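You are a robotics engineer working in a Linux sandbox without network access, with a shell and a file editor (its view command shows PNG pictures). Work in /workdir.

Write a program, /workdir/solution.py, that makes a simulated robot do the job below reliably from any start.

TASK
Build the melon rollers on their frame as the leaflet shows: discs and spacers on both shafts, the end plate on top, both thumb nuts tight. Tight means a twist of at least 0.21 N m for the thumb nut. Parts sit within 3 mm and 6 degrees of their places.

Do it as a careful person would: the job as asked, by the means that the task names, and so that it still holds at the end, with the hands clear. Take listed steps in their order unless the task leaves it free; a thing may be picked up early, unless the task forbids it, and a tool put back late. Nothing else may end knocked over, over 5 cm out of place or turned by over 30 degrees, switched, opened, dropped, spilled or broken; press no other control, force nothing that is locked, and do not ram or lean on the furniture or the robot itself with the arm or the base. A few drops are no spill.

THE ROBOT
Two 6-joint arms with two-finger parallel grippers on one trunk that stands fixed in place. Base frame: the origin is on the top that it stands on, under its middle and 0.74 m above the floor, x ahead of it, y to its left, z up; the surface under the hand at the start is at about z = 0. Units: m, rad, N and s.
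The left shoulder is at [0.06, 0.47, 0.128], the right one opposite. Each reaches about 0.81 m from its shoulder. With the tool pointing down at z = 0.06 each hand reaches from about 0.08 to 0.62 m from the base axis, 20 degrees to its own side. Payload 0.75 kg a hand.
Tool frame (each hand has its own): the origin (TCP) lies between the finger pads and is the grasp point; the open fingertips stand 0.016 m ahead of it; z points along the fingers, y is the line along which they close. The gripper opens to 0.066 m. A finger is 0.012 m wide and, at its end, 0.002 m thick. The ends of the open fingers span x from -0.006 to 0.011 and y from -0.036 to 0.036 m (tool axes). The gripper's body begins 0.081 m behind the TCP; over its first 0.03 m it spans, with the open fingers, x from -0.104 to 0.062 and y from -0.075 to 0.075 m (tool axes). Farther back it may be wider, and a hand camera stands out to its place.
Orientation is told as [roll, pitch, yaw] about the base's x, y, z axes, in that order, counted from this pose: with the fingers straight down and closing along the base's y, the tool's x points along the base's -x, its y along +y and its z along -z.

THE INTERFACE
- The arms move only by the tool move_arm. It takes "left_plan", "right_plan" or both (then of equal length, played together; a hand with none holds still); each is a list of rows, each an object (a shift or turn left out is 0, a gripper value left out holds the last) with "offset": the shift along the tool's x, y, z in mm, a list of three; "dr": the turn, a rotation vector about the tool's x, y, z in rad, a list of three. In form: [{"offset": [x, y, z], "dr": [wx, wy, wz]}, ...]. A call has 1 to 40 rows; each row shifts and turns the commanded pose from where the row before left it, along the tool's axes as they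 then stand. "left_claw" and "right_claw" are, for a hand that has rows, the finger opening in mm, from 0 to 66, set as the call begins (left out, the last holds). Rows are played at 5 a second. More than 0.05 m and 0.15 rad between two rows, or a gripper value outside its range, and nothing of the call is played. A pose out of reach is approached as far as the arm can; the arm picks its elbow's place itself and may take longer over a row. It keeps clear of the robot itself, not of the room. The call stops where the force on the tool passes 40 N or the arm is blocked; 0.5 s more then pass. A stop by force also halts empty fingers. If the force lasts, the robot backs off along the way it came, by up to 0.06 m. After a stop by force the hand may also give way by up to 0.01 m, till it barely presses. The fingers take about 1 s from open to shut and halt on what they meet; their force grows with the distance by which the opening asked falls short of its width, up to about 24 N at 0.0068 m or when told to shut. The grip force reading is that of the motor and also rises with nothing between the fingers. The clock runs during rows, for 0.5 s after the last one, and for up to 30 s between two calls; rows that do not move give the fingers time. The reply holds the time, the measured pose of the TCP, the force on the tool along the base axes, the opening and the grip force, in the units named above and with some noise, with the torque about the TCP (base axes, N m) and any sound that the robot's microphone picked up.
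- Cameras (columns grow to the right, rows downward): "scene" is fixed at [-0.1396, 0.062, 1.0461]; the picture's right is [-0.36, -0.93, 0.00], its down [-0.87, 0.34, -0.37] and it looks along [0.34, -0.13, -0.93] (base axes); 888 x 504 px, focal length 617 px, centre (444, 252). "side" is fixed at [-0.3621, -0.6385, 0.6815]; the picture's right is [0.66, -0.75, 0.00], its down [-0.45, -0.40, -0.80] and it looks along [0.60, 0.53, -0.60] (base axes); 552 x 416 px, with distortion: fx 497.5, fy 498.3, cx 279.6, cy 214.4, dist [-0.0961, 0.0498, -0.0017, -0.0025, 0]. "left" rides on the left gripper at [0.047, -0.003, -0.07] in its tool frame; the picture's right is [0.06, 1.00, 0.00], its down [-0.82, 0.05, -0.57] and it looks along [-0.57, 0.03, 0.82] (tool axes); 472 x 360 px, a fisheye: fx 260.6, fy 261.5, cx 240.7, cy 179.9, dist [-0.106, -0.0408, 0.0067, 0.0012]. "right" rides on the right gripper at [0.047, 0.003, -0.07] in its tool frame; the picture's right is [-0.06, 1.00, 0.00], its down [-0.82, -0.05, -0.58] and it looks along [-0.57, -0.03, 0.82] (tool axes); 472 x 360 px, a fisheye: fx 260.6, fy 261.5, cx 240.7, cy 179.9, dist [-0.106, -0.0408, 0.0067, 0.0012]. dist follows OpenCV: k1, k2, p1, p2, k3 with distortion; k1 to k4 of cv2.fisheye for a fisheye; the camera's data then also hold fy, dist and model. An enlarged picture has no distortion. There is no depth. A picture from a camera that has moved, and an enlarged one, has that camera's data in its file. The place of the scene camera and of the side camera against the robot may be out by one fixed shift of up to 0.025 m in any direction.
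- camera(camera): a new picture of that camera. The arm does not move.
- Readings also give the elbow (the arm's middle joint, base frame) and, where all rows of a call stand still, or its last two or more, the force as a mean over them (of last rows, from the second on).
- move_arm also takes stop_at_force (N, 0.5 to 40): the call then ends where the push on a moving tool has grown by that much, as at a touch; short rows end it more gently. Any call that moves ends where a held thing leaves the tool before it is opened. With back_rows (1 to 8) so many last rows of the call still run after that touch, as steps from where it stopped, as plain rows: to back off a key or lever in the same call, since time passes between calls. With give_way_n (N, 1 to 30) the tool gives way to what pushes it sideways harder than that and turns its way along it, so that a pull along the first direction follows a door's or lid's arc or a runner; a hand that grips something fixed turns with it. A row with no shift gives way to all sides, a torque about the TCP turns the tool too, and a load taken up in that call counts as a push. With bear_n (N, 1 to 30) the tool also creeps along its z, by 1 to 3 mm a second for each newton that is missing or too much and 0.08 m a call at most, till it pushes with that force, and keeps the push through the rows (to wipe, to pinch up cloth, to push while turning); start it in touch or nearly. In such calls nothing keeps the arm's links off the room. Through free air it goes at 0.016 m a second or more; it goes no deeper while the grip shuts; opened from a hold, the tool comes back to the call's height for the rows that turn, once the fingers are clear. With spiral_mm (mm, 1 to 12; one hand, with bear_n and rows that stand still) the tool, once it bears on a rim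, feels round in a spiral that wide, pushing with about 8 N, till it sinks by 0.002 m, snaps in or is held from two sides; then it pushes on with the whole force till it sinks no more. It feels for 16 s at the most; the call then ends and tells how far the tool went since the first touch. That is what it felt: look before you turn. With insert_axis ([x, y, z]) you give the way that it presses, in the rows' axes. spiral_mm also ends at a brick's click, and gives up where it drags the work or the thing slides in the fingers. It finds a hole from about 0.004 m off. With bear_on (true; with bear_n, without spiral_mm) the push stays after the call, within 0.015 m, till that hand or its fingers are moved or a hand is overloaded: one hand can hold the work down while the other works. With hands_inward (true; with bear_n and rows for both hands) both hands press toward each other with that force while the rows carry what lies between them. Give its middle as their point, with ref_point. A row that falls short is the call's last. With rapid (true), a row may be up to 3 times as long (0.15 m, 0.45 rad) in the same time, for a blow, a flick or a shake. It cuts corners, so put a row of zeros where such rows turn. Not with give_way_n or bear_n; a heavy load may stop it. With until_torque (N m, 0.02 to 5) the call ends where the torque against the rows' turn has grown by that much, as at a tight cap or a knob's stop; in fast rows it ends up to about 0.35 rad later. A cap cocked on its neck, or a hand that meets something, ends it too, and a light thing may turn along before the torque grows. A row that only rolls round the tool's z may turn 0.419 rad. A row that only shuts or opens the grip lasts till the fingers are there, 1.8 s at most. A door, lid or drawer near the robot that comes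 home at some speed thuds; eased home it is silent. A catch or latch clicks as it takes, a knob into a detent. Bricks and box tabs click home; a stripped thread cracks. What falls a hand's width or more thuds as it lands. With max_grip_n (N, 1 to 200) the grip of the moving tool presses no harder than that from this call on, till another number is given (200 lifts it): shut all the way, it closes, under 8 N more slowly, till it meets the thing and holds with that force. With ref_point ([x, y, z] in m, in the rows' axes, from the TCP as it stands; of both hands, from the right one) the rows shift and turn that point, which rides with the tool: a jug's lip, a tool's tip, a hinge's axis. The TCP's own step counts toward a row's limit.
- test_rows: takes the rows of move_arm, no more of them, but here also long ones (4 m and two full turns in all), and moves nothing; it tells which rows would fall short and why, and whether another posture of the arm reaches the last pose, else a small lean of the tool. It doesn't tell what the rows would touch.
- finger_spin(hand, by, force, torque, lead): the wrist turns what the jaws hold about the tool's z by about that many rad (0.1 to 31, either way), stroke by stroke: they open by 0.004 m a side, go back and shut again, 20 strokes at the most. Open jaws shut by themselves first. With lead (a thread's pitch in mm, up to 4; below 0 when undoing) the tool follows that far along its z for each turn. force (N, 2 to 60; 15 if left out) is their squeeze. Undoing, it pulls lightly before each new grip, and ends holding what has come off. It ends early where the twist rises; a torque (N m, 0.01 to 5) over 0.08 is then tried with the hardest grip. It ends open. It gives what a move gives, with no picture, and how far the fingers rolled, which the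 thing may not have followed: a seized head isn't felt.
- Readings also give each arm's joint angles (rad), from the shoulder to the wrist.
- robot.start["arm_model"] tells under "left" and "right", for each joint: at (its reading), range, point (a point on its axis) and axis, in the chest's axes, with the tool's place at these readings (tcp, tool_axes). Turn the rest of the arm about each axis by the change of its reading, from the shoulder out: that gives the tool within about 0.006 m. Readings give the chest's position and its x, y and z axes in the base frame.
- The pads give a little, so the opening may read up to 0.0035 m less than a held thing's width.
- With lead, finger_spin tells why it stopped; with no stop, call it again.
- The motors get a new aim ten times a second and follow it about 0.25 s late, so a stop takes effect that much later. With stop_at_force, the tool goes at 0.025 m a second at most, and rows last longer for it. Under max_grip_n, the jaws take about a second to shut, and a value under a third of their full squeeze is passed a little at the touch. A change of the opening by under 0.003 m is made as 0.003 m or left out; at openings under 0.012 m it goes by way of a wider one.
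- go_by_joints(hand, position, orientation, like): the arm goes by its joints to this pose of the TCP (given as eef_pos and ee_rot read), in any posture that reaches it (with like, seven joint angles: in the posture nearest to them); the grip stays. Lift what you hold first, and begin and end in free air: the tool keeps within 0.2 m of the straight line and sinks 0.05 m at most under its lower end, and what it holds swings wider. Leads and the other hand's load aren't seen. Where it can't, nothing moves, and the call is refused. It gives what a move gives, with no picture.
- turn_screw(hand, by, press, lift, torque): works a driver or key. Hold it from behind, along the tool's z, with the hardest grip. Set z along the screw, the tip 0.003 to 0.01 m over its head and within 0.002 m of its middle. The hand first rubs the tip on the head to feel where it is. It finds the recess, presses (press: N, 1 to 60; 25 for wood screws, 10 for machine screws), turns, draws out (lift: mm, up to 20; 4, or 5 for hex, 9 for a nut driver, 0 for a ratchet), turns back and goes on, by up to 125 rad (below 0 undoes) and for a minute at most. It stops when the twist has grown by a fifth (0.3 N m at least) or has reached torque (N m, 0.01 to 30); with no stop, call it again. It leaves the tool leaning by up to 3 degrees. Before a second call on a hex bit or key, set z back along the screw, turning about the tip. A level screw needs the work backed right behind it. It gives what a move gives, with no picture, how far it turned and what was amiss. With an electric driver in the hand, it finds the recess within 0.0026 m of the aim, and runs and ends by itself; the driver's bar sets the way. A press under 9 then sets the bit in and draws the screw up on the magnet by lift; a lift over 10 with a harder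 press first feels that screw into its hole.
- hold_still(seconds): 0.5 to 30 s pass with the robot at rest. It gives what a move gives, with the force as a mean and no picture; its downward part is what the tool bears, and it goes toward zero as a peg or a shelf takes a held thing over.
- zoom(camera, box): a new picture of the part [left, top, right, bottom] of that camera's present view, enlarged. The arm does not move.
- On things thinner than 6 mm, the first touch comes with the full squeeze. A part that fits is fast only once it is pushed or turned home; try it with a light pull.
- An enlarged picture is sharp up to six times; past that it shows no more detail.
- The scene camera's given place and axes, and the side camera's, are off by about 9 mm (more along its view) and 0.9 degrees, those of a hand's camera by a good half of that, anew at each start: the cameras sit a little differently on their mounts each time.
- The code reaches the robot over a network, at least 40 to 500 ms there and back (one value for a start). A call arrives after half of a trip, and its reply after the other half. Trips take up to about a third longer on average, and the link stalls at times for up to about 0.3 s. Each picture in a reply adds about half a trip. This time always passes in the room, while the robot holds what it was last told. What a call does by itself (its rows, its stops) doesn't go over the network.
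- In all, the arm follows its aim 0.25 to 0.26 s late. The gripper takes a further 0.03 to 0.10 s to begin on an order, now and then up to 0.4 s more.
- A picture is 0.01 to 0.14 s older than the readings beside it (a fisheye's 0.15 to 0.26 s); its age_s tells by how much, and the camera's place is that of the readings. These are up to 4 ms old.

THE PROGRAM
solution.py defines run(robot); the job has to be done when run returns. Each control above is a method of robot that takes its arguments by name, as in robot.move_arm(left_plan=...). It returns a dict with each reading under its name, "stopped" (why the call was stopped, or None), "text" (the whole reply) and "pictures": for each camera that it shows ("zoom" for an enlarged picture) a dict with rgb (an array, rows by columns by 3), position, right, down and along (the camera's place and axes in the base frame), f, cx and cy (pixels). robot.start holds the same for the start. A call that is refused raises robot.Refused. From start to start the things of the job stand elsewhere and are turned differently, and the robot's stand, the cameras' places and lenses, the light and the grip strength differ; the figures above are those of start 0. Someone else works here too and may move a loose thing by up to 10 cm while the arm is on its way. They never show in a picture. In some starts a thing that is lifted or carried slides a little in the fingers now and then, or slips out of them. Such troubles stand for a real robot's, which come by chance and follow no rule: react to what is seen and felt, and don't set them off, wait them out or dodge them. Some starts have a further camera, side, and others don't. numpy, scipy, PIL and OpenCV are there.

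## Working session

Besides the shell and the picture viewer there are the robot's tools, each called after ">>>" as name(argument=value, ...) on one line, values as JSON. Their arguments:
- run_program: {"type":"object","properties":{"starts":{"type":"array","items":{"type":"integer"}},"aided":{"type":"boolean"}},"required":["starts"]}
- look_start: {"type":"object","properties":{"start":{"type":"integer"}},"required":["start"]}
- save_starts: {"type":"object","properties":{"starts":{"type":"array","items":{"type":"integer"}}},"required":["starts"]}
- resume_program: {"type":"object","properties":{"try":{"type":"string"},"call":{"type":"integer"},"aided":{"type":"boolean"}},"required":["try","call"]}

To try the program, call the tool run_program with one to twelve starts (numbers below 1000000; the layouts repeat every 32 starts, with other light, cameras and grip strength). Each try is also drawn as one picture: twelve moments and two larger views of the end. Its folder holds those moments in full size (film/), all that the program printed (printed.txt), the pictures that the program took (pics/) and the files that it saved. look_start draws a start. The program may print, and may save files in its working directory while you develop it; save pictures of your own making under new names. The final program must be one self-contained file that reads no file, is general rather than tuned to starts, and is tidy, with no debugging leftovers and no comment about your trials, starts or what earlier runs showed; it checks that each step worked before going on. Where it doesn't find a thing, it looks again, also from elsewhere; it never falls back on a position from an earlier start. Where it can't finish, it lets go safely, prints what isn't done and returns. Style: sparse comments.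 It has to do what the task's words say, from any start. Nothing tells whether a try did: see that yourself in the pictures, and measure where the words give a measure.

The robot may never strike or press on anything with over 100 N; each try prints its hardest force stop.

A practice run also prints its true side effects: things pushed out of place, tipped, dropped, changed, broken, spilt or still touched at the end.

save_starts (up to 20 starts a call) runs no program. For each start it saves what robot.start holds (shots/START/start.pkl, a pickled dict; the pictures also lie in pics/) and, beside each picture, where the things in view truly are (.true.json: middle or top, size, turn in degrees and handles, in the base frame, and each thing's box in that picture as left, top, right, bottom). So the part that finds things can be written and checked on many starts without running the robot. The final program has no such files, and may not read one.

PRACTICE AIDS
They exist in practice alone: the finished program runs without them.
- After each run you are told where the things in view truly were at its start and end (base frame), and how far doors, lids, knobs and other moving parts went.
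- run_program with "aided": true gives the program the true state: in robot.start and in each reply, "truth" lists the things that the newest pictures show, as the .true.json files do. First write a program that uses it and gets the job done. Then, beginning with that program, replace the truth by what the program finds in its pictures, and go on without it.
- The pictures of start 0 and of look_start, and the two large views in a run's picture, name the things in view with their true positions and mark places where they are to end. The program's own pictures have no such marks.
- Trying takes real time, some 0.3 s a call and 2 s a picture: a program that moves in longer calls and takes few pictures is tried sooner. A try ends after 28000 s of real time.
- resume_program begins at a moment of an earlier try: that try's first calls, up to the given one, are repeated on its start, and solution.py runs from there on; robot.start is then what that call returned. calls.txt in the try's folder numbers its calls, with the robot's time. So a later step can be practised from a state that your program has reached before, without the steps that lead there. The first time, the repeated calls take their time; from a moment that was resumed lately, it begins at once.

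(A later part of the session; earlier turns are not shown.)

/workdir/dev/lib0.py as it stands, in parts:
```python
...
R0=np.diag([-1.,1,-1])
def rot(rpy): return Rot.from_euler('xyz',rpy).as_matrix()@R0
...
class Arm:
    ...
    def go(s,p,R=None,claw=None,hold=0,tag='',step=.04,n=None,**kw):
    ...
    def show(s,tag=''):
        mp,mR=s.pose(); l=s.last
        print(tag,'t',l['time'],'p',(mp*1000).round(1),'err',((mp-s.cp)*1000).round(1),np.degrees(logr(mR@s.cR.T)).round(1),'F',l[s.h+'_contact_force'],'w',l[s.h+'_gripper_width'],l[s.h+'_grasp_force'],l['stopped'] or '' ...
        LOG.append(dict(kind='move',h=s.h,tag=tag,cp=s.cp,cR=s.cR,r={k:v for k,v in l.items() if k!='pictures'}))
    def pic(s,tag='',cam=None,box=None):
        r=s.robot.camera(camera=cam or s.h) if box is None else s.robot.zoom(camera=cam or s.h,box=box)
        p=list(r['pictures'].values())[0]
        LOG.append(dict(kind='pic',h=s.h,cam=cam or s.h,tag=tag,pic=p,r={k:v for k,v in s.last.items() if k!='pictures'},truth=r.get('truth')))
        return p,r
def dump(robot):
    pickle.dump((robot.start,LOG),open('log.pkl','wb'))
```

>>> run_program(starts=[0], aided=true)

```text
start 0: the program ran to its end; ended at 87 s after 95 calls; force stops 0; side effects: none; picture: runs/005_start0/film.png
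truly, at the start (base frame, m): large disc middle [0.068, -0.318, 0.009], turned 75.0 degrees; large disc middle [0.183, 0.231, 0.009], turned -59.0 degrees; medium disc middle [0.154, -0.344, 0.009], turned -88.0 degrees; medium disc middle [0.251, 0.117, 0.009], turned -142.0 degrees; small disc middle [0.353, 0.149, 0.009], turned -31.0 degrees; small disc middle [0.354, -0.49, 0.009], turned 153.0 degrees; spacer sleeve middle [0.432, 0.166, 0.01], turned 151.0 degrees; spacer sleeve middle [0.156, 0.363, 0.01], turned -83.0 degrees; small disc middle [0.238, -0.167, 0.009], turned 10.0 degrees; small disc middle [0.234, -0.236, 0.009], turned 53.0 degrees; medium disc middle [0.043, 0.294, 0.009], turned -42.0 degrees; medium disc middle [0.412, -0.087, 0.009], turned 121.0 degrees; large disc middle [0.4, 0.276, 0.009], turned -25.0 degrees; large disc middle [0.396, -0.235, 0.009], turned -74.0 degrees; end plate middle [0.32, -0.042, 0.006], turned -84.0 degrees; thumb nut middle [0.422, 0.036, 0.009], turned 8.0 degrees
truly, at the end (base frame, m): large disc middle [0.068, -0.318, 0.009], turned 75.0 degrees; large disc middle [0.183, 0.231, 0.009], turned -59.0 degrees; medium disc middle [0.154, -0.344, 0.009], turned -88.0 degrees; medium disc middle [0.251, 0.117, 0.009], turned -142.0 degrees; small disc middle [0.353, 0.149, 0.009], turned -31.0 degrees; small disc middle [0.354, -0.49, 0.009], turned 153.0 degrees; spacer sleeve middle [0.432, 0.166, 0.01], turned 151.0 degrees; spacer sleeve middle [0.156, 0.363, 0.01], turned -83.0 degrees; small disc middle [0.238, -0.167, 0.009], turned 10.0 degrees; small disc middle [0.234, -0.236, 0.009], turned 53.0 degrees; medium disc middle [0.043, 0.294, 0.009], turned -42.0 degrees; medium disc middle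 [0.412, -0.087, 0.009], turned 121.0 degrees; large disc middle [0.4, 0.276, 0.009], turned -25.0 degrees; large disc middle [0.396, -0.235, 0.009], turned -74.0 degrees; end plate middle [0.32, -0.042, 0.006], turned -84.0 degrees; thumb nut middle [0.422, 0.036, 0.009], turned 8.0 degrees
.2] F [2.2, 0.7, 1.3] w 0.066 0.1 
ax2 -1 t 54.1 p [ 250.  -249.7  124.4] err [0.  0.3 2.4] [ 0.3 -0.1  0.2] F [0.8, 0.6, 2.4] w 0.066 0.0 
ax2 -1 t 54.9 p [ 250.3 -249.1  124.3] err [0.3 0.9 3.3] [ 0.4 -0.2  0.2] F [0.3, 0.6, 3.1] w 0.066 0.1 
ax2 -1 t 55.7 p [ 250.3 -249.2  124.2] err [0.3 0.8 4.2] [ 0.4 -0.2  0.2] F [0.3, 1.2, 3.3] w 0.066 0.1 
ax2 -1 t 56.5 p [ 250.4 -249.   123.1] err [0.4 1.  4.1] [ 0.5 -0.3  0.2] F [3.5, 3.3, 5.2] w 0.066 0.0 
ax2 -1 t 57.3 p [ 250.3 -249.2  122.6] err [0.3 0.8 4.6] [ 0.5 -0.3  0.2] F [0.4, 2.0, 5.1] w 0.066 0.0 
ax2 -1 t 58.1 p [ 250.7 -248.5  122.4] err [0.7 1.5 5.4] [ 0.7 -0.4  0.2] F [1.0, 2.5, 6.3] w 0.066 0.1 
ax2 -1 t 58.9 p [ 250.8 -249.2  121. ] err [0.8 0.8 5. ] [ 0.7 -0.4  0.2] F [0.4, -0.3, 5.3] w 0.066 0.1 
ax2 -1 t 59.7 p [ 250.6 -248.8  120.4] err [0.6 1.2 5.4] [ 0.7 -0.5  0.2] F [0.8, 0.6, 5.9] w 0.066 0.0 
ax2 -1 t 60.5 p [ 251.  -248.5  119.4] err [1.  1.5 5.4] [ 0.7 -0.5  0.2] F [1.8, 0.8, 5.4] w 0.066 0.1 
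ax2 1 t 61.3 p [ 250.9 -248.6  119.1] err [0.9 1.4 4.1] [ 0.7 -0.5  0.2] F [1.1, 1.0, 3.6] w 0.066 0.2 
ax2 1 t 62.1 p [ 250.8 -248.7  119. ] err [0.8 1.3 3. ] [ 0.7 -0.5  0.2] F [-0.8, -1.8, -0.1] w 0.066 0.1 
ax2 1 t 62.9 p [ 250.6 -248.9  118.9] err [0.6 1.1 1.9] [ 0.6 -0.4  0.2] F [0.4, 0.5, -0.5] w 0.066 0.0 
ax2 1 t 63.7 p [ 250.  -249.4  118.7] err [0.  0.6 0.7] [ 0.5 -0.3  0.2] F [-2.2, -2.9, -2.1] w 0.066 0.0 
ax2 1 t 64.5 p [ 249.2 -250.2  118.9] err [-0.8 -0.2 -0.1] [0.2 0.  0.2] F [-2.8, -4.3, -4.5] w 0.066 0.1 
ax2 1 t 65.3 p [ 248.7 -250.6  119.1] err [-1.3 -0.6 -0.9] [-0.   0.1  0.2] F [-2.8, -4.9, -5.1] w 0.066 0.0 
dict_keys(['stopped', 'text', 'taken', 'truth', 'pictures'])
 t 68.0 p [ 249.  -250.2  119.5] err [-1.  -0.2 -0.5] [ 0.1  0.1 -0.3] F [-1.6, 0.1, -2.5] w 0.066 0.0 
 t 71.7 p [ 249.8 -250.9  120. ] err [-0.2 -0.9  0. ] [0.1 0.1 0.3] F [2.0, 0.1, 1.3] w 0.066 0.2 
 t 73.9 p [ 249.3 -250.1  120. ] err [-0.7 -0.1  0. ] [ 0.2 -0.  -0.3] F [-0.2, -0.4, -1.0] w 0.066 0.1 
 t 76.1 p [ 249.  -249.9  119.9] err [-1.   0.1 -0.1] [ 0.2 -0.  -0.2] F [3.2, 0.8, 0.8] w 0.052 0.1 
 t 78.4 p [ 249.  -249.9  120. ] err [-1.   0.1  0. ] [ 0.2 -0.  -0.2] F [0.8, 0.5, 0.3] w 0.036 0.1 
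 t 80.8 p [ 249.1 -249.9  120. ] err [-0.9  0.1  0. ] [ 0.2 -0.  -0.2] F [0.8, 1.6, 0.0] w 0.026 0.1 
 t 83.3 p [ 248.6 -249.4  120. ] err [-1.4  0.6  0. ] [ 0.3  0.1 -0.1] F [0.9, 0.8, -0.9] w 0.0 18.9 
 t 86.4 p [ 248.8 -249.5  120.1] err [-1.2  0.5  0.1] [ 0.3 -0.  -0.1] F [1.5, 1.2, 0.2] w 0.066 0.0
```

```bash
cd /workdir; d=$(ls -d runs/* | tail -1); echo $d; ls $d $d/pics | grep -v json | tr '\n' ' '; cut -c1-150 $d/printed.txt
```

```text
runs/005_start0
runs/005_start0: calls.txt film film.png log.pkl pics printed.txt solution.py  runs/005_start0/pics: 000_left.png 000_right.png 000_scene.png 000_side.png 089_right.png 090_zoom.png 093_zoom.png 095_zoom.png 099_right.png 101_right.png 104_right.png 106_right.png 107_zoom.png 110_zoom.png /workdir/runs/005_start0
 t 2.2 p [324.2 467.9 245.3] err [ 4.2 -2.1 -4.7] [-0.8  0.7  0. ] F [10.5, -0.7, 2.4] w 0.066 0.1 
 t 4.0 p [ 248.2 -249.8  118.2] err [-1.8  0.2 -1.8] [-0.4  0.3  0.3] F [7.3, 9.4, 1.5] w 0.066 0.1 
still t 5.2 p [ 247.9 -251.4  117.2] err [-2.1 -1.4 -2.8] [-0.4  0.3  0.2] F [6.2, 9.2, 1.1] w 0.066 0.0 
still t 6.4 p [ 247.8 -251.6  117.1] err [-2.2 -1.6 -2.9] [-0.4  0.3  0.2] F [6.3, 8.6, 0.5] w 0.066 0.1 
still t 7.6 p [ 247.7 -251.8  117. ] err [-2.3 -1.8 -3. ] [-0.4  0.4  0.2] F [5.8, 7.1, -0.2] w 0.066 0.1 
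ax0 1 t 8.4 p [ 247.9 -251.9  117. ] err [-3.1 -1.9 -3. ] [-0.4  0.3  0.2] F [-0.4, 1.6, -3.4] w 0.066 0.1 
ax0 1 t 9.2 p [ 248.7 -252.5  117.2] err [-3.3 -2.5 -2.8] [-0.3  0.3  0.2] F [-1.2, 0.4, -4.0] w 0.066 0.1 
ax0 1 t 10.0 p [ 248.9 -252.4  117.4] err [-4.1 -2.4 -2.6] [-0.3  0.3  0.2] F [-2.3, -1.3, -4.5] w 0.066 0.1 
ax0 1 t 10.8 p [ 251.1 -252.   118.7] err [-2.9 -2.  -1.3] [-0.1  0.1  0.2] F [-5.7, -4.0, -4.6] w 0.066 0.1 
ax0 1 t 11.6 p [ 252.2 -252.3  119.6] err [-2.8 -2.3 -0.4] [0.  0.  0.2] F [-5.6, -5.0, -3.5] w 0.066 0.1 
ax0 1 t 12.4 p [ 253.2 -251.3  120.6] err [-2.8 -1.3  0.6] [ 0.2 -0.1  0.2] F [-6.1, -6.0, -3.3] w 0.066 0.1 
ax0 -1 t 13.2 p [ 253.4 -251.1  120.9] err [-1.6 -1.1  0.9] [ 0.2 -0.1  0.2] F [-5.1, -6.9, -4.5] w 0.066 0.0 
ax0 -1 t 14.0 p [ 253.5 -250.9  121.1] err [-0.5 -0.9  1.1] [ 0.2 -0.2  0.2] F [-3.4, -3.6, -3.4] w 0.066 0.0 
ax0 -1 t 14.8 p [ 253.  -250.6  121. ] err [ 0.  -0.6  1. ] [ 0.3 -0.2  0.3] F [0.5, -0.5, -0.3] w 0.066 0.0 
ax0 -1 t 15.6 p [ 252.8 -250.5  120.9] err [ 0.8 -0.5  0.9] [ 0.2 -0.2  0.3] F [3.8, 1.8, 0.7] w 0.066 0.1 
ax0 -1 t 16.4 p [ 251.6 -249.5  120.9] err [0.6 0.5 0.9] [ 0.2 -0.1  0.2] F [4.1, 3.8, 1.4] w 0.066 0.0 
ax0 -1 t 17.2 p [ 251.2 -249.5  120.7] err [1.2 0.5 0.7] [ 0.2 -0.1  0.2] F [6.1, 5.3, 2.9] w 0.066 0.0 
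ax0 -1 t 18.0 p [ 250.  -249.6  120.1] err [1.  0.4 0.1] [0.1 0.  0.2] F [5.6, 5.6, 2.7] w 0.066 0.1 
ax0 -1 t 18.8 p [ 249.1 -249.5  119.5] err [ 1.1  0.5 -0.5] [-0.   0.1  0.2] F [7.1, 7.0, 2.2] w 0.066 0.0 
ax0 -1 t 19.6 p [ 248.7 -249.7  119.2] err [ 1.7  0.3 -0.8] [-0.   0.1  0.2] F [5.8, 5.4, 0.1] w 0.066 0.0 
ax0 -1 t 20.4 p [ 247.4 -249.7  118.5] err [ 1.4  0.3 -1.5] [-0.1  0.2  0.2] F [7.8, 8.4, 0.3] w 0.066 0.1 
ax0 -1 t 21.2 p [ 246.5 -249.1  118.5] err [ 1.5  0.9 -1.5] [-0.1  0.2  0.2] F [7.8, 7.8, 1.2] w 0.066 0.1 
ax0 -1 t 22.0 p [ 245.1 -249.6  117.5] err [ 1.1  0.4 -2.5] [-0.3  0.3  0.2] F [8.8, 8.0, 0.8] w 0.066 0.1 
ax0 1 t 22.8 p [ 245.  -249.6  117.5] err [ 0.   0.4 -2.5] [-0.3  0.3  0.2] F [4.1, 4.2, -0.3] w 0.066 0.1 
ax0 1 t 23.6 p [ 244.9 -249.6  117.5] err [-1.1  0.4 -2.5] [-0.3  0.3  0.2] F [1.6, 3.8, -3.1] w 0.066 0.1 
ax0 1 t 24.4 p [ 245.1 -249.7  117.6] err [-1.9  0.3 -2.4] [-0.3  0.3  0.2] F [-1.5, -0.2, -4.9] w 0.066 0.0 
ax0 1 t 25.2 p [ 246.2 -250.2  117.8] err [-1.8 -0.2 -2.2] [-0.2  0.3  0.2] F [-1.3, -1.2, -4.7] w 0.066 0.0 
ax0 1 t 26.0 p [ 246.4 -250.1  118. ] err [-2.6 -0.1 -2. ] [-0.2  0.3  0.2] F [-1.8, -1.0, -5.1] w 0.066 0.1 
ax0 1 t 26.8 p [ 247.2 -250.8  118.2] err [-2.8 -0.8 -1.8] [-0.2  0.3  0.2] F [-2.4, -0.1, -3.3] w 0.066 0.1 
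ax1 1 t 27.6 p [ 247.5 -250.4  118.6] err [-2.5 -1.4 -1.4] [-0.1  0.2  0.2] F [-4.1, -2.4, -6.0] w 0.066 0.2 
ax1 1 t 28.4 p [ 248.1 -249.8  119.4] err [-1.9 -1.8 -0.6] [-0.   0.1  0.2] F [-4.2, -5.9, -4.8] w 0.066 0.1 
ax1 1 t 29.2 p [ 248.2 -249.3  119.9] err [-1.8 -2.3 -0.1] [0.1 0.  0.2] F [-4.5, -7.6, -4.0] w 0.066 0.0 
ax1 1 t 30.0 p [ 248.8 -247.4  121.6] err [-1.2 -1.4  1.6] [ 0.3 -0.2  0.2] F [-5.1, -7.7, -4.5] w 0.066 0.1 
ax1 1 t 30.8 p [ 249.  -246.9  122.1] err [-1.  -1.9  2.1] [ 0.3 -0.2  0.2] F [-5.0, -7.7, -4.5] w 0.066 0.2 
ax1 1 t 31.6 p [ 249.2 -245.9  122.1] err [-0.8 -1.9  2.1] [ 0.3 -0.2  0.2] F [-5.9, -8.1, -4.1] w 0.066 0.1 
ax1 -1 t 32.4 p [ 249.2 -245.7  122.2] err [-0.8 -0.7  2.2] [ 0.4 -0.2  0.2] F [-3.0, -4.2, -2.1] w 0.066 0.0 
ax1 -1 t 33.2 p [ 249.3 -245.6  122.2] err [-0.7  0.4  2.2] [ 0.4 -0.2  0.2] F [-1.2, -2.6, -0.7] w 0.066 0.0 
ax1 -1 t 34.0 p [ 249.4 -245.8  122.2] err [-0.6  1.2  2.2] [ 0.4 -0.2  0.2] F [2.0, 4.9, 2.5] w 0.066 0.1 
ax1 -1 t 34.8 p [ 250.  -246.6  122.3] err [0.  1.4 2.3] [ 0.3 -0.2  0.2] F [0.8, 3.4, 3.0] w 0.066 0.0 
ax1 -1 t 35.6 p [ 249.8 -247.5  121.7] err [-0.2  1.5  1.7] [ 0.2 -0.1  0.2] F [3.7, 6.8, 3.1] w 0.066 0.0 
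ax1 -1 t 36.4 p [ 249.9 -248.2  120.9] err [-0.1  1.8  0.9] [0.1 0.  0.2] F [4.4, 6.8, 2.0] w 0.066 0.1 
ax1 -1 t 37.2 p [ 249.6 -249.6  120. ] err [-0.4  1.4  0. ] [-0.   0.1  0.2] F [4.6, 6.8, 3.3] w 0.066 0.0 
ax1 -1 t 38.0 p [ 250.  -250.1  120. ] err [0.  1.9 0. ] [-0.   0.1  0.2] F [4.2, 6.6, 2.5] w 0.066 0.3 
ax1 -1 t 38.9 p [ 249.7 -251.7  118.9] err [-0.3  1.3 -1.1] [-0.2  0.3  0.2] F [6.2, 9.4, 2.4] w 0.066 0.1 
ax1 -1 t 39.7 p [ 249.7 -251.9  118.8] err [-0.3  2.1 -1.2] [-0.2  0.3  0.2] F [5.1, 8.5, 0.5] w 0.066 0.2 
ax1 -1 t 40.5 p [ 249.8 -253.5  118.2] err [-0.2  1.5 -1.8] [-0.3  0.3  0.2] F [6.4, 10.2, 1.6] w 0.066 0.0 
ax1 -1 t 41.3 p [ 249.5 -255.2  118.3] err [-0.5  0.8 -1.7] [-0.3  0.4  0.2] F [7.7, 10.2, 1.0] w 0.066 0.1 
ax1 1 t 42.1 p [ 249.5 -255.3  118.2] err [-0.5 -0.3 -1.8] [-0.3  0.4  0.2] F [3.2, 4.7, -0.8] w 0.066 0.2 
ax1 1 t 42.9 p [ 249.5 -255.3  118.3] err [-0.5 -1.3 -1.7] [-0.3  0.3  0.2] F [2.8, 4.7, -1.0] w 0.066 0.0 
ax1 1 t 43.7 p [ 249.5 -255.3  118.4] err [-0.5 -2.3 -1.6] [-0.2  0.3  0.2] F [-0.8, -1.0, -2.9] w 0.066 0.1 
ax1 1 t 44.5 p [ 249.6 -255.1  118.5] err [-0.4 -3.1 -1.5] [-0.2  0.3  0.2] F [0.0, -1.3, -2.2] w 0.066 0.1 
ax1 1 t 45.3 p [ 248.7 -254.2  118.5] err [-1.3 -3.2 -1.5] [-0.2  0.3  0.2] F [-3.0, -4.8, -4.0] w 0.066 0.0 
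ax1 1 t 46.1 p [ 248.9 -253.9  118.8] err [-1.1 -3.9 -1.2] [-0.1  0.2  0.2] F [-3.8, -6.6, -4.4] w 0.066 0.0 
ax2 1 t 46.9 p [ 249.7 -253.1  119.9] err [-0.3 -3.1 -1.1] [-0.   0.1  0.2] F [-3.1, -5.8, -5.3] w 0.066 0.0 
ax2 1 t 47.7 p [ 249.2 -252.4  120.7] err [-0.8 -2.4 -1.3] [-0.   0.1  0.2] F [-3.3, -5.4, -5.6] w 0.066 0.2 
ax2 1 t 48.5 p [ 249.  -252.   121.1] err [-1.  -2.  -1.9] [-0.   0.1  0.2] F [-2.4, -4.4, -4.1] w 0.066 0.0 
ax2 1 t 49.3 p [ 249.1 -251.4  121.7] err [-0.9 -1.4 -2.3] [-0.   0.1  0.2] F [-2.9, -4.2, -5.4] w 0.066 0.0 
ax2 1 t 50.1 p [ 248.8 -251.4  122.4] err [-1.2 -1.4 -2.6] [-0.1  0.2  0.2] F [-3.3, -3.5, -6.1] w 0.066 0.0 
ax2 1 t 50.9 p [ 249.2 -251.2  123.9] err [-0.8 -1.2 -2.1] [-0.1  0.2  0.2] F [-2.9, -4.6, -6.3] w 0.066 0.0 
ax2 -1 t 51.7 p [ 249.3 -251.1  124.1] err [-0.7 -1.1 -0.9] [-0.1  0.2  0.2] F [-0.4, -1.4, -3.4] w 0.066 0.1 
ax2 -1 t 52.5 p [ 249.4 -251.   124.3] err [-0.6 -1.   0.3] [-0.1  0.2  0.2] F [-0.4, -2.5, -1.0] w 0.066 0.0 
ax2 -1 t 53.3 p [ 249.8 -250.3  124.2] err [-0.2 -0.3  1.2] [0.1 0.  0.2] F [2.2, 0.7, 1.3] w 0.066 0.1 
ax2 -1 t 54.1 p [ 250.  -249.7  124.4] err [0.  0.3 2.4] [ 0.3 -0.1  0.2] F [0.8, 0.6, 2.4] w 0.066 0.0 
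ax2 -1 t 54.9 p [ 250.3 -249.1  124.3] err [0.3 0.9 3.3] [ 0.4 -0.2  0.2] F [0.3, 0.6, 3.1] w 0.066 0.1 
ax2 -1 t 55.7 p [ 250.3 -249.2  124.2] err [0.3 0.8 4.2] [ 0.4 -0.2  0.2] F [0.3, 1.2, 3.3] w 0.066 0.1 
ax2 -1 t 56.5 p [ 250.4 -249.   123.1] err [0.4 1.  4.1] [ 0.5 -0.3  0.2] F [3.5, 3.3, 5.2] w 0.066 0.0 
ax2 -1 t 57.3 p [ 250.3 -249.2  122.6] err [0.3 0.8 4.6] [ 0.5 -0.3  0.2] F [0.4, 2.0, 5.1] w 0.066 0.0 
ax2 -1 t 58.1 p [ 250.7 -248.5  122.4] err [0.7 1.5 5.4] [ 0.7 -0.4  0.2] F [1.0, 2.5, 6.3] w 0.066 0.1 
ax2 -1 t 58.9 p [ 250.8 -249.2  121. ] err [0.8 0.8 5. ] [ 0.7 -0.4  0.2] F [0.4, -0.3, 5.3] w 0.066 0.1 
ax2 -1 t 59.7 p [ 250.6 -248.8  120.4] err [0.6 1.2 5.4] [ 0.7 -0.5  0.2] F [0.8, 0.6, 5.9] w 0.066 0.0 
ax2 -1 t 60.5 p [ 251.  -248.5  119.4] err [1.  1.5 5.4] [ 0.7 -0.5  0.2] F [1.8, 0.8, 5.4] w 0.066 0.1 
ax2 1 t 61.3 p [ 250.9 -248.6  119.1] err [0.9 1.4 4.1] [ 0.7 -0.5  0.2] F [1.1, 1.0, 3.6] w 0.066 0.2 
ax2 1 t 62.1 p [ 250.8 -248.7  119. ] err [0.8 1.3 3. ] [ 0.7 -0.5  0.2] F [-0.8, -1.8, -0.1] w 0.066 0.1 
ax2 1 t 62.9 p [ 250.6 -248.9  118.9] err [0.6 1.1 1.9] [ 0.6 -0.4  0.2] F [0.4, 0.5, -0.5] w 0.066 0.0 
ax2 1 t 63.7 p [ 250.  -249.4  118.7] err [0.  0.6 0.7] [ 0.5 -0.3  0.2] F [-2.2, -2.9, -2.1] w 0.066 0.0 
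ax2 1 t 64.5 p [ 249.2 -250.2  118.9] err [-0.8 -0.2 -0.1] [0.2 0.  0.2] F [-2.8, -4.3, -4.5] w 0.066 0.1 
ax2 1 t 65.3 p [ 248.7 -250.6  119.1] err [-1.3 -0.6 -0.9] [-0.   0.1  0.2] F [-2.8, -4.9, -5.1] w 0.066 0.0 
dict_keys(['stopped', 'text', 'taken', 'truth', 'pictures'])
 t 68.0 p [ 249.  -250.2  119.5] err [-1.  -0.2 -0.5] [ 0.1  0.1 -0.3] F [-1.6, 0.1, -2.5] w 0.066 0.0 
 t 71.7 p [ 249.8 -250.9  120. ] err [-0.2 -0.9  0. ] [0.1 0.1 0.3] F [2.0, 0.1, 1.3] w 0.066 0.2 
 t 73.9 p [ 249.3 -250.1  120. ] err [-0.7 -0.1  0. ] [ 0.2 -0.  -0.3] F [-0.2, -0.4, -1.0] w 0.066 0.1 
 t 76.1 p [ 249.  -249.9  119.9] err [-1.   0.1 -0.1] [ 0.2 -0.  -0.2] F [3.2, 0.8, 0.8] w 0.052 0.1 
 t 78.4 p [ 249.  -249.9  120. ] err [-1.   0.1  0. ] [ 0.2 -0.  -0.2] F [0.8, 0.5, 0.3] w 0.036 0.1 
 t 80.8 p [ 249.1 -249.9  120. ] err [-0.9  0.1  0. ] [ 0.2 -0.  -0.2] F [0.8, 1.6, 0.0] w 0.026 0.1 
 t 83.3 p [ 248.6 -249.4  120. ] err [-1.4  0.6  0. ] [ 0.3  0.1 -0.1] F [0.9, 0.8, -0.9] w 0.0 18.9 
 t 86.4 p [ 248.8 -249.5  120.1] err [-1.2  0.5  0.1] [ 0.3 -0.  -0.1] F [1.5, 1.2, 0.2] w 0.066 0.0 
```

```bash
cd /workdir; d=runs/005_start0/pics; python3 -c "
import cv2,numpy as np
r=lambda n:cv2.resize(cv2.imread('$d/'+n+'.png'),(552,416))
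cv2.imwrite('tmp/a.png',np.vstack([np.hstack([r('090_zoom'),r('093_zoom'),r('095_zoom')]),np.hstack([r('089_right'),r('101_right'),r('106_right')]),np.hstack([r('107_zoom'),r('110_zoom'),r('099_right')])]))"
```

```text
(no output)
```

View /workdir/tmp/a.png

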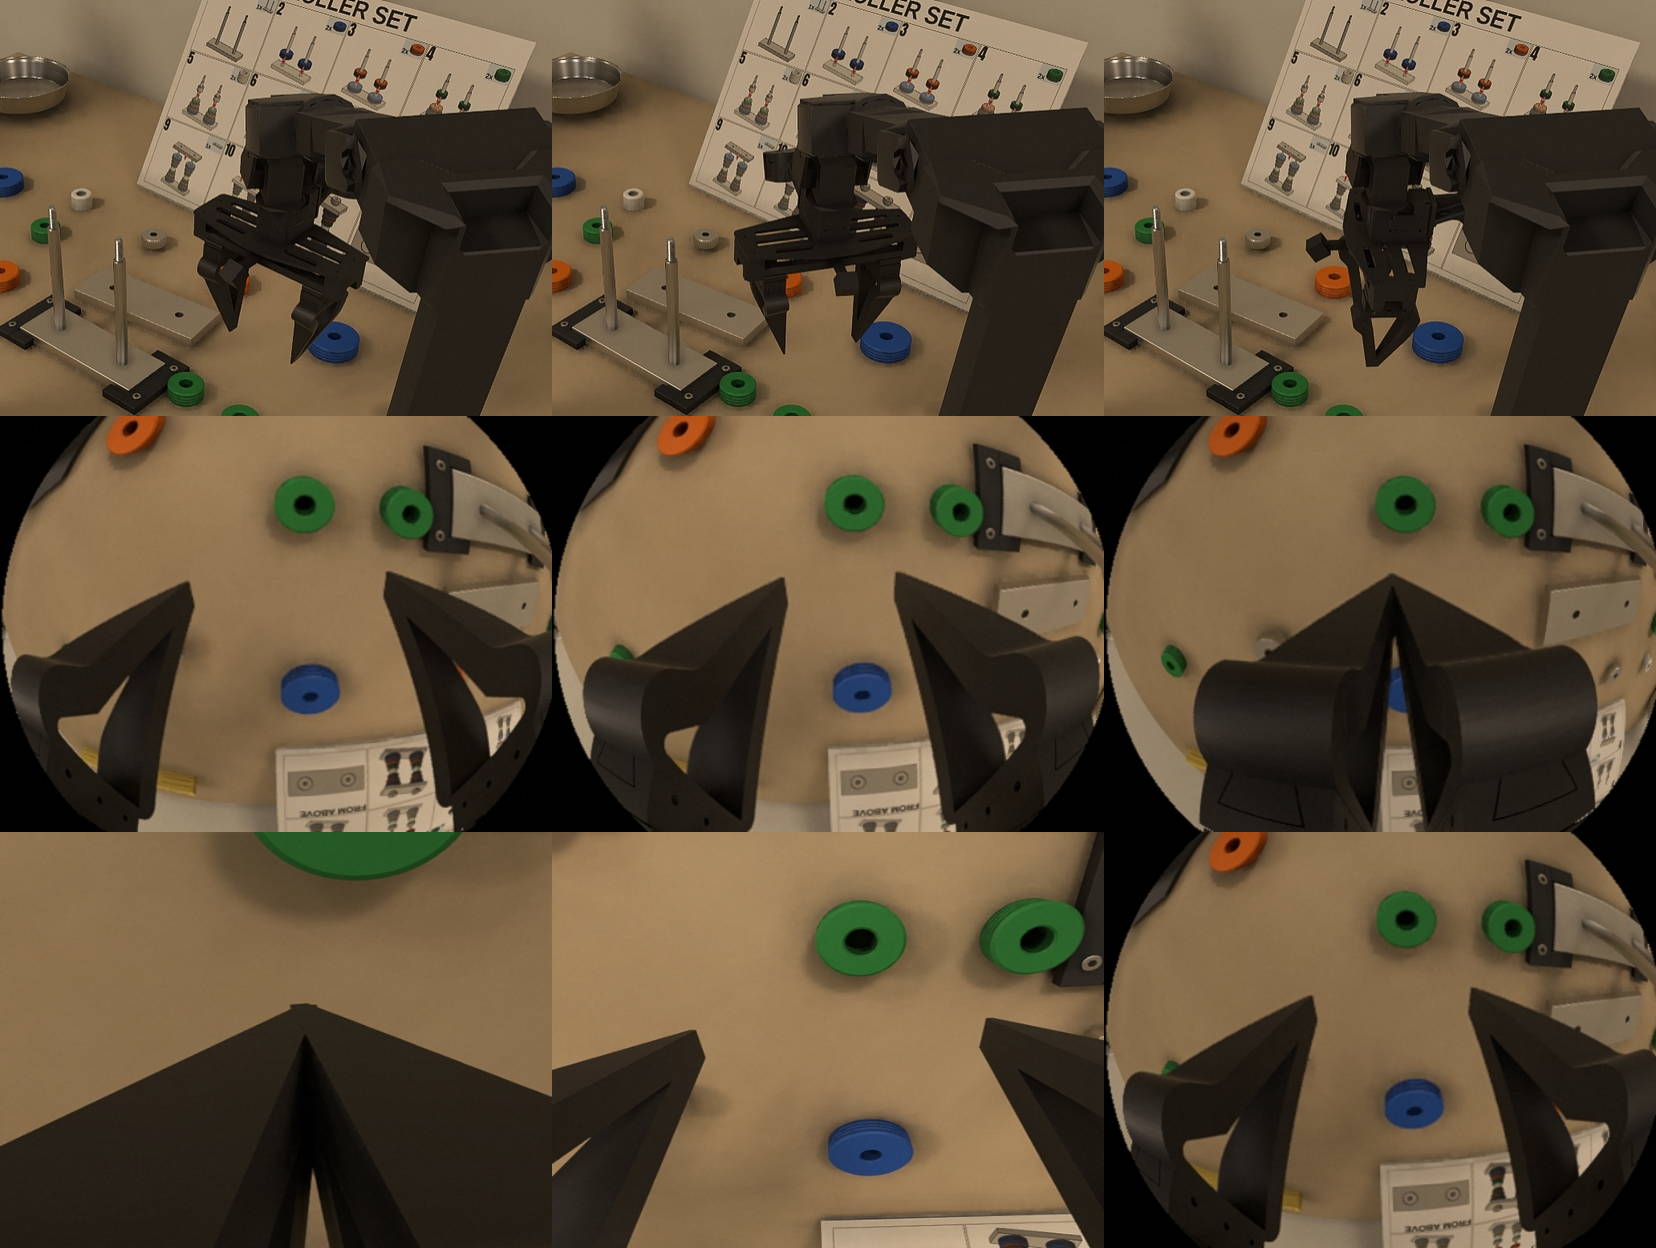

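```bash
cd /workdir; sed -i "s/^        print(tag,'t'/        if VERB: print(tag,'t'/; s/^LOG=\[\]/LOG=[]; VERB=True/" dev/lib0.py; cat > dev/e2.py <<'E'
VERB=False
def run(robot):
    rng=np.random.default_rng(1)
    A={h:Arm(robot,h) for h in ('left','right')}
    A['left'].go([.3,.47,.25],R0); A['right'].go([.3,-.47,.25],R0)
    A['left'].pic('scene',cam='scene')
    for h,s in (('left',1),('right',-1)):
        a=A[h]
        for k in range(16):
            near=k>=8
            p=np.array([rng.uniform(.17,.33),s*rng.uniform(0,.1),rng.uniform(.2,.21)]) if near else np.array([rng.uniform(.2,.36),s*rng.uniform(.2,.33),rng.uniform(.08,.2)])
            R=rot([rng.uniform(-.2,.2)-s*.15*near,rng.uniform(-.2,.2),rng.uniform(-1.2,1.2)])
            if k==8: a.go([.25,s*.22,.22],R0)
            a.go(p,R,hold=2); a.pic(f'{k}')
            if k%2==0:
                a.go(p+[.02,-.02*s,.01],R,hold=2); a.go(p,R,hold=2); a.pic(f'{k}b')
        a.go([.25,s*.22,.23],R0); a.go([.3,s*.47,.25],R0)
    dump(robot)
E
cat dev/lib0.py dev/e2.py > solution.py
```

```text
(no output)
```

>>> run_program(starts=[0,2,6], aided=true)

```text
start 0: the program ran to its end; ended at 136 s after 121 calls; force stops 0; side effects: none; picture: runs/006_start0/film.png
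truly, at the start (base frame, m): large disc middle [0.068, -0.318, 0.009], turned 75.0 degrees; large disc middle [0.183, 0.231, 0.009], turned -59.0 degrees; medium disc middle [0.154, -0.344, 0.009], turned -88.0 degrees; medium disc middle [0.251, 0.117, 0.009], turned -142.0 degrees; small disc middle [0.353, 0.149, 0.009], turned -31.0 degrees; small disc middle [0.354, -0.49, 0.009], turned 153.0 degrees; spacer sleeve middle [0.432, 0.166, 0.01], turned 151.0 degrees; spacer sleeve middle [0.156, 0.363, 0.01], turned -83.0 degrees; small disc middle [0.238, -0.167, 0.009], turned 10.0 degrees; small disc middle [0.234, -0.236, 0.009], turned 53.0 degrees; medium disc middle [0.043, 0.294, 0.009], turned -42.0 degrees; medium disc middle [0.412, -0.087, 0.009], turned 121.0 degrees; large disc middle [0.4, 0.276, 0.009], turned -25.0 degrees; large disc middle [0.396, -0.235, 0.009], turned -74.0 degrees; end plate middle [0.32, -0.042, 0.006], turned -84.0 degrees; thumb nut middle [0.422, 0.036, 0.009], turned 8.0 degrees
truly, at the end (base frame, m): large disc middle [0.068, -0.318, 0.009], turned 75.0 degrees; large disc middle [0.183, 0.231, 0.009], turned -59.0 degrees; medium disc middle [0.154, -0.344, 0.009], turned -88.0 degrees; medium disc middle [0.251, 0.117, 0.009], turned -142.0 degrees; small disc middle [0.353, 0.149, 0.009], turned -31.0 degrees; small disc middle [0.354, -0.49, 0.009], turned 153.0 degrees; spacer sleeve middle [0.432, 0.166, 0.01], turned 151.0 degrees; spacer sleeve middle [0.156, 0.363, 0.01], turned -83.0 degrees; small disc middle [0.238, -0.167, 0.009], turned 10.0 degrees; small disc middle [0.234, -0.236, 0.009], turned 53.0 degrees; medium disc middle [0.043, 0.294, 0.009], turned -42.0 degrees; medium disc middle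 [0.412, -0.087, 0.009], turned 121.0 degrees; large disc middle [0.4, 0.276, 0.009], turned -25.0 degrees; large disc middle [0.396, -0.235, 0.009], turned -74.0 degrees; end plate middle [0.32, -0.042, 0.006], turned -84.0 degrees; thumb nut middle [0.422, 0.036, 0.009], turned 8.0 degrees

start 2: the program ran to its end; ended at 152 s after 121 calls; force stops 0; side effects: none; picture: runs/006_start2/film.png
truly, at the start (base frame, m): large disc middle [0.409, -0.089, 0.009], turned -130.0 degrees; large disc middle [0.377, 0.399, 0.009], turned -109.0 degrees; medium disc middle [0.232, -0.099, 0.009], turned -90.0 degrees; medium disc middle [0.464, 0.333, 0.009], turned 27.0 degrees; small disc middle [0.327, 0.019, 0.009], turned -96.0 degrees; small disc middle [0.23, -0.235, 0.009], turned -53.0 degrees; spacer sleeve middle [0.032, 0.239, 0.01], turned -41.0 degrees; spacer sleeve middle [0.213, 0.49, 0.01], turned -97.0 degrees; small disc middle [0.146, -0.066, 0.009], turned -9.0 degrees; small disc middle [0.132, 0.134, 0.009], turned -37.0 degrees; medium disc middle [0.259, 0.279, 0.009], turned 148.0 degrees; medium disc middle [0.308, -0.188, 0.009], turned 38.0 degrees; large disc middle [0.232, 0.426, 0.009], turned 94.0 degrees; large disc middle [0.119, 0.024, 0.009], turned 127.0 degrees; end plate middle [0.359, 0.146, 0.006], turned -108.0 degrees; thumb nut middle [0.449, 0.183, 0.009], turned 103.0 degrees
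truly, at the end (base frame, m): large disc middle [0.409, -0.089, 0.009], turned -130.0 degrees; large disc middle [0.377, 0.399, 0.009], turned -109.0 degrees; medium disc middle [0.232, -0.099, 0.009], turned -90.0 degrees; medium disc middle [0.464, 0.333, 0.009], turned 27.0 degrees; small disc middle [0.327, 0.019, 0.009], turned -96.0 degrees; small disc middle [0.23, -0.235, 0.009], turned -53.0 degrees; spacer sleeve middle [0.032, 0.239, 0.01], turned -41.0 degrees; spacer sleeve middle [0.213, 0.49, 0.01], turned -97.0 degrees; small disc middle [0.146, -0.066, 0.009], turned -9.0 degrees; small disc middle [0.132, 0.134, 0.009], turned -37.0 degrees; medium disc middle [0.259, 0.279, 0.009], turned 148.0 degrees; medium disc middle [0.308, -0.188, 0.009], turned 38.0 degrees; large disc middle [0.232, 0.426, 0.009], turned 94.0 degrees; large disc middle [0.119, 0.024, 0.009], turned 127.0 degrees; end plate middle [0.359, 0.146, 0.006], turned -108.0 degrees; thumb nut middle [0.449, 0.183, 0.009], turned 103.0 degrees

start 6: the program ran to its end; ended at 166 s after 121 calls; force stops 0; side effects: none; picture: runs/006_start6/film.png
truly, at the start (base frame, m): large disc middle [0.219, -0.245, 0.009], turned 9.0 degrees; large disc middle [0.021, 0.194, 0.009], turned 24.0 degrees; medium disc middle [0.298, -0.334, 0.009], turned -110.0 degrees; medium disc middle [0.216, 0.339, 0.009], turned -51.0 degrees; small disc middle [0.315, 0.174, 0.009], turned -147.0 degrees; small disc middle [0.406, -0.257, 0.009], turned 11.0 degrees; spacer sleeve middle [0.288, 0.095, 0.01], turned -6.0 degrees; spacer sleeve middle [0.101, 0.042, 0.01], turned -127.0 degrees; small disc middle [0.291, -0.205, 0.009], turned -137.0 degrees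; small disc middle [0.188, -0.373, 0.009], turned -67.0 degrees; medium disc middle [0.374, -0.056, 0.009], turned -178.0 degrees; medium disc middle [0.113, -0.346, 0.009], turned 85.0 degrees; large disc middle [0.379, 0.038, 0.009], turned 71.0 degrees; large disc middle [0.393, -0.446, 0.009], turned -92.0 degrees; end plate middle [0.286, -0.042, 0.006], turned -91.0 degrees; thumb nut middle [0.211, 0.143, 0.009], turned -28.0 degrees
truly, at the end (base frame, m): large disc middle [0.219, -0.245, 0.009], turned 9.0 degrees; large disc middle [0.021, 0.194, 0.009], turned 24.0 degrees; medium disc middle [0.298, -0.334, 0.009], turned -110.0 degrees; medium disc middle [0.216, 0.339, 0.009], turned -51.0 degrees; small disc middle [0.315, 0.174, 0.009], turned -147.0 degrees; small disc middle [0.406, -0.257, 0.009], turned 11.0 degrees; spacer sleeve middle [0.288, 0.095, 0.01], turned -6.0 degrees; spacer sleeve middle [0.101, 0.042, 0.01], turned -127.0 degrees; small disc middle [0.291, -0.205, 0.009], turned -137.0 degrees; small disc middle [0.188, -0.373, 0.009], turned -67.0 degrees; medium disc middle [0.374, -0.056, 0.009], turned -178.0 degrees; medium disc middle [0.113, -0.346, 0.009], turned 85.0 degrees; large disc middle [0.379, 0.038, 0.009], turned 71.0 degrees; large disc middle [0.393, -0.446, 0.009], turned -92.0 degrees; end plate middle [0.286, -0.042, 0.006], turned -91.0 degrees; thumb nut middle [0.211, 0.143, 0.009], turned -28.0 degrees
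```

```bash
cd /workdir; ls -d runs/*
```

```text
runs/002_start1
runs/004_start0
runs/005_start0
runs/006_start0
runs/006_start2
runs/006_start6
```

```bash
cd /workdir; cat > dev/an.py <<'E'
import pickle, numpy as np, cv2, glob, json
from scipy.spatial.transform import Rotation as Rot
R0=np.diag([-1.,1,-1])
def rot(rpy): return Rot.from_euler('xyz',rpy).as_matrix()@R0
def rv(v): return Rot.from_rotvec(v).as_matrix()
def logr(R): return Rot.from_matrix(R).as_rotvec()
def load(d): return pickle.load(open(d+'/log.pkl','rb'))
def grid(ims,n,name,size=None,labels=None):
    size=size or ims[0].shape[1::-1]
    ims=[cv2.resize(np.ascontiguousarray(i),size,interpolation=cv2.INTER_AREA if i.shape[1]>size[0] else cv2.INTER_CUBIC) for i in ims]
    if labels:
        for i,l in zip(ims,labels): cv2.putText(i,str(l),(5,18),0,.55,(255,255,0),1)
    while len(ims)%n: ims.append(np.zeros_like(ims[0]))
    cv2.imwrite(name,np.vstack([np.hstack(ims[i:i+n]) for i in range(0,len(ims),n)])[...,::-1])
def truth(start):
    th={}
    for f in glob.glob(f'shots/{start%32}/pics/*.true.json'):
        for t in json.load(open(f))['things']: th[(t['name'],tuple(t['centre']))]=t
    return list(th.values())
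E
python3 -c "
import sys; sys.path.insert(0,'dev')
from an import *
ims=[]
for st in (0,2,6):
    s,L=load(f'runs/006_start{st}')
    P=[l for l in L if l['kind']=='pic']
    ims+=[P[i]['pic']['rgb'] for i in (3,15,40,46)]
    print([l['r']['stopped'] for l in L if l['r']['stopped']][:3])
    print(max(np.linalg.norm(l['cp']-l['r'][l['h']+'_eef_pos']) for l in L if l['kind']=='move'))
    for l in L:
        if l['kind']=='move' and np.linalg.norm(l['cp']-l['r'][l['h']+'_eef_pos'])>.012: print(l['h'],l['cp'].round(3),l['r'][l['h']+'_eef_pos'],l['r']['text'][-150:].replace('\n','|'))
grid(ims,4,'tmp/a.png')
"
```

```text
[]
0.01314396377965579
left [0.214 0.001 0.206] [0.2131, -0.0006, 0.1934] a turn about the tool's z of: [3.665, -2.269]|chest position: [-0.0001, 0.0002, 0.128]|chest axes: [[1.0, 0.0, 0.0], [0.0, 1.0, 0.0], [0.0, 0.0, 1.0]]
[]
0.01835850035445447
left [0.214 0.001 0.206] [0.2161, -0.0008, 0.1883]  turn about the tool's z of: [3.665, -2.269]|chest position: [-0.0001, 0.0002, 0.1279]|chest axes: [[1.0, 0.0, 0.0], [0.0, 1.0, 0.0], [0.0, 0.0, 1.0]]
left [0.204 0.064 0.208] [0.2048, 0.0614, 0.1954]  turn about the tool's z of: [4.189, -1.745]|chest position: [-0.0001, 0.0002, 0.1279]|chest axes: [[1.0, 0.0, 0.0], [0.0, 1.0, 0.0], [0.0, 0.0, 1.0]]
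left [0.313 0.042 0.206] [0.3147, 0.039, 0.1915]  turn about the tool's z of: [5.061, -0.873]|chest position: [-0.0001, 0.0002, 0.1279]|chest axes: [[1.0, 0.0, 0.0], [0.0, 1.0, 0.0], [0.0, 0.0, 1.0]]
left [0.303 0.006 0.208] [0.3048, 0.0065, 0.1909]  turn about the tool's z of: [3.491, -2.443]|chest position: [-0.0001, 0.0002, 0.1279]|chest axes: [[1.0, 0.0, 0.0], [0.0, 1.0, 0.0], [0.0, 0.0, 1.0]]
left [0.281 0.018 0.204] [0.2821, 0.0174, 0.188] a turn about the tool's z of: [3.84, -2.094]|chest position: [-0.0001, 0.0002, 0.1279]|chest axes: [[1.0, 0.0, 0.0], [0.0, 1.0, 0.0], [0.0, 0.0, 1.0]]
right [ 0.251 -0.079  0.203] [0.2534, -0.0756, 0.1905]  turn about the tool's z of: [0.873, -5.061]|chest position: [-0.0001, 0.0002, 0.1279]|chest axes: [[1.0, 0.0, 0.0], [0.0, 1.0, 0.0], [0.0, 0.0, 1.0]]
right [ 0.2   -0.039  0.202] [0.2054, -0.0359, 0.1872]  turn about the tool's z of: [2.967, -2.967]|chest position: [-0.0001, 0.0002, 0.1279]|chest axes: [[1.0, 0.0, 0.0], [0.0, 1.0, 0.0], [0.0, 0.0, 1.0]]
right [ 0.2   -0.039  0.202] [0.2033, -0.0371, 0.1871]  turn about the tool's z of: [2.967, -2.967]|chest position: [-0.0001, 0.0002, 0.1279]|chest axes: [[1.0, 0.0, 0.0], [0.0, 1.0, 0.0], [0.0, 0.0, 1.0]]
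right [ 0.27  -0.069  0.205] [0.2688, -0.0692, 0.1894]  turn about the tool's z of: [2.967, -2.967]|chest position: [-0.0001, 0.0002, 0.1279]|chest axes: [[1.0, 0.0, 0.0], [0.0, 1.0, 0.0], [0.0, 0.0, 1.0]]
right [ 0.29  -0.044  0.202] [0.2916, -0.0405, 0.1864]  turn about the tool's z of: [1.396, -4.712]|chest position: [-0.0001, 0.0002, 0.1279]|chest axes: [[1.0, 0.0, 0.0], [0.0, 1.0, 0.0], [0.0, 0.0, 1.0]]
[]
0.015292395233412068
left [0.214 0.001 0.206] [0.2173, -0.0045, 0.1925] a turn about the tool's z of: [3.665, -2.269]|chest position: [0.0001, -0.0001, 0.128]|chest axes: [[1.0, 0.0, 0.0], [0.0, 1.0, 0.0], [0.0, 0.0, 1.0]]
left [0.303 0.006 0.208] [0.3066, 0.0057, 0.1958] a turn about the tool's z of: [3.491, -2.443]|chest position: [0.0001, -0.0001, 0.128]|chest axes: [[1.0, 0.0, 0.0], [0.0, 1.0, 0.0], [0.0, 0.0, 1.0]]
right [ 0.27  -0.069  0.205] [0.2679, -0.0662, 0.1924] a turn about the tool's z of: [2.967, -2.967]|chest position: [0.0001, -0.0001, 0.128]|chest axes: [[1.0, 0.0, 0.0], [0.0, 1.0, 0.0], [0.0, 0.0, 1.0]]
```

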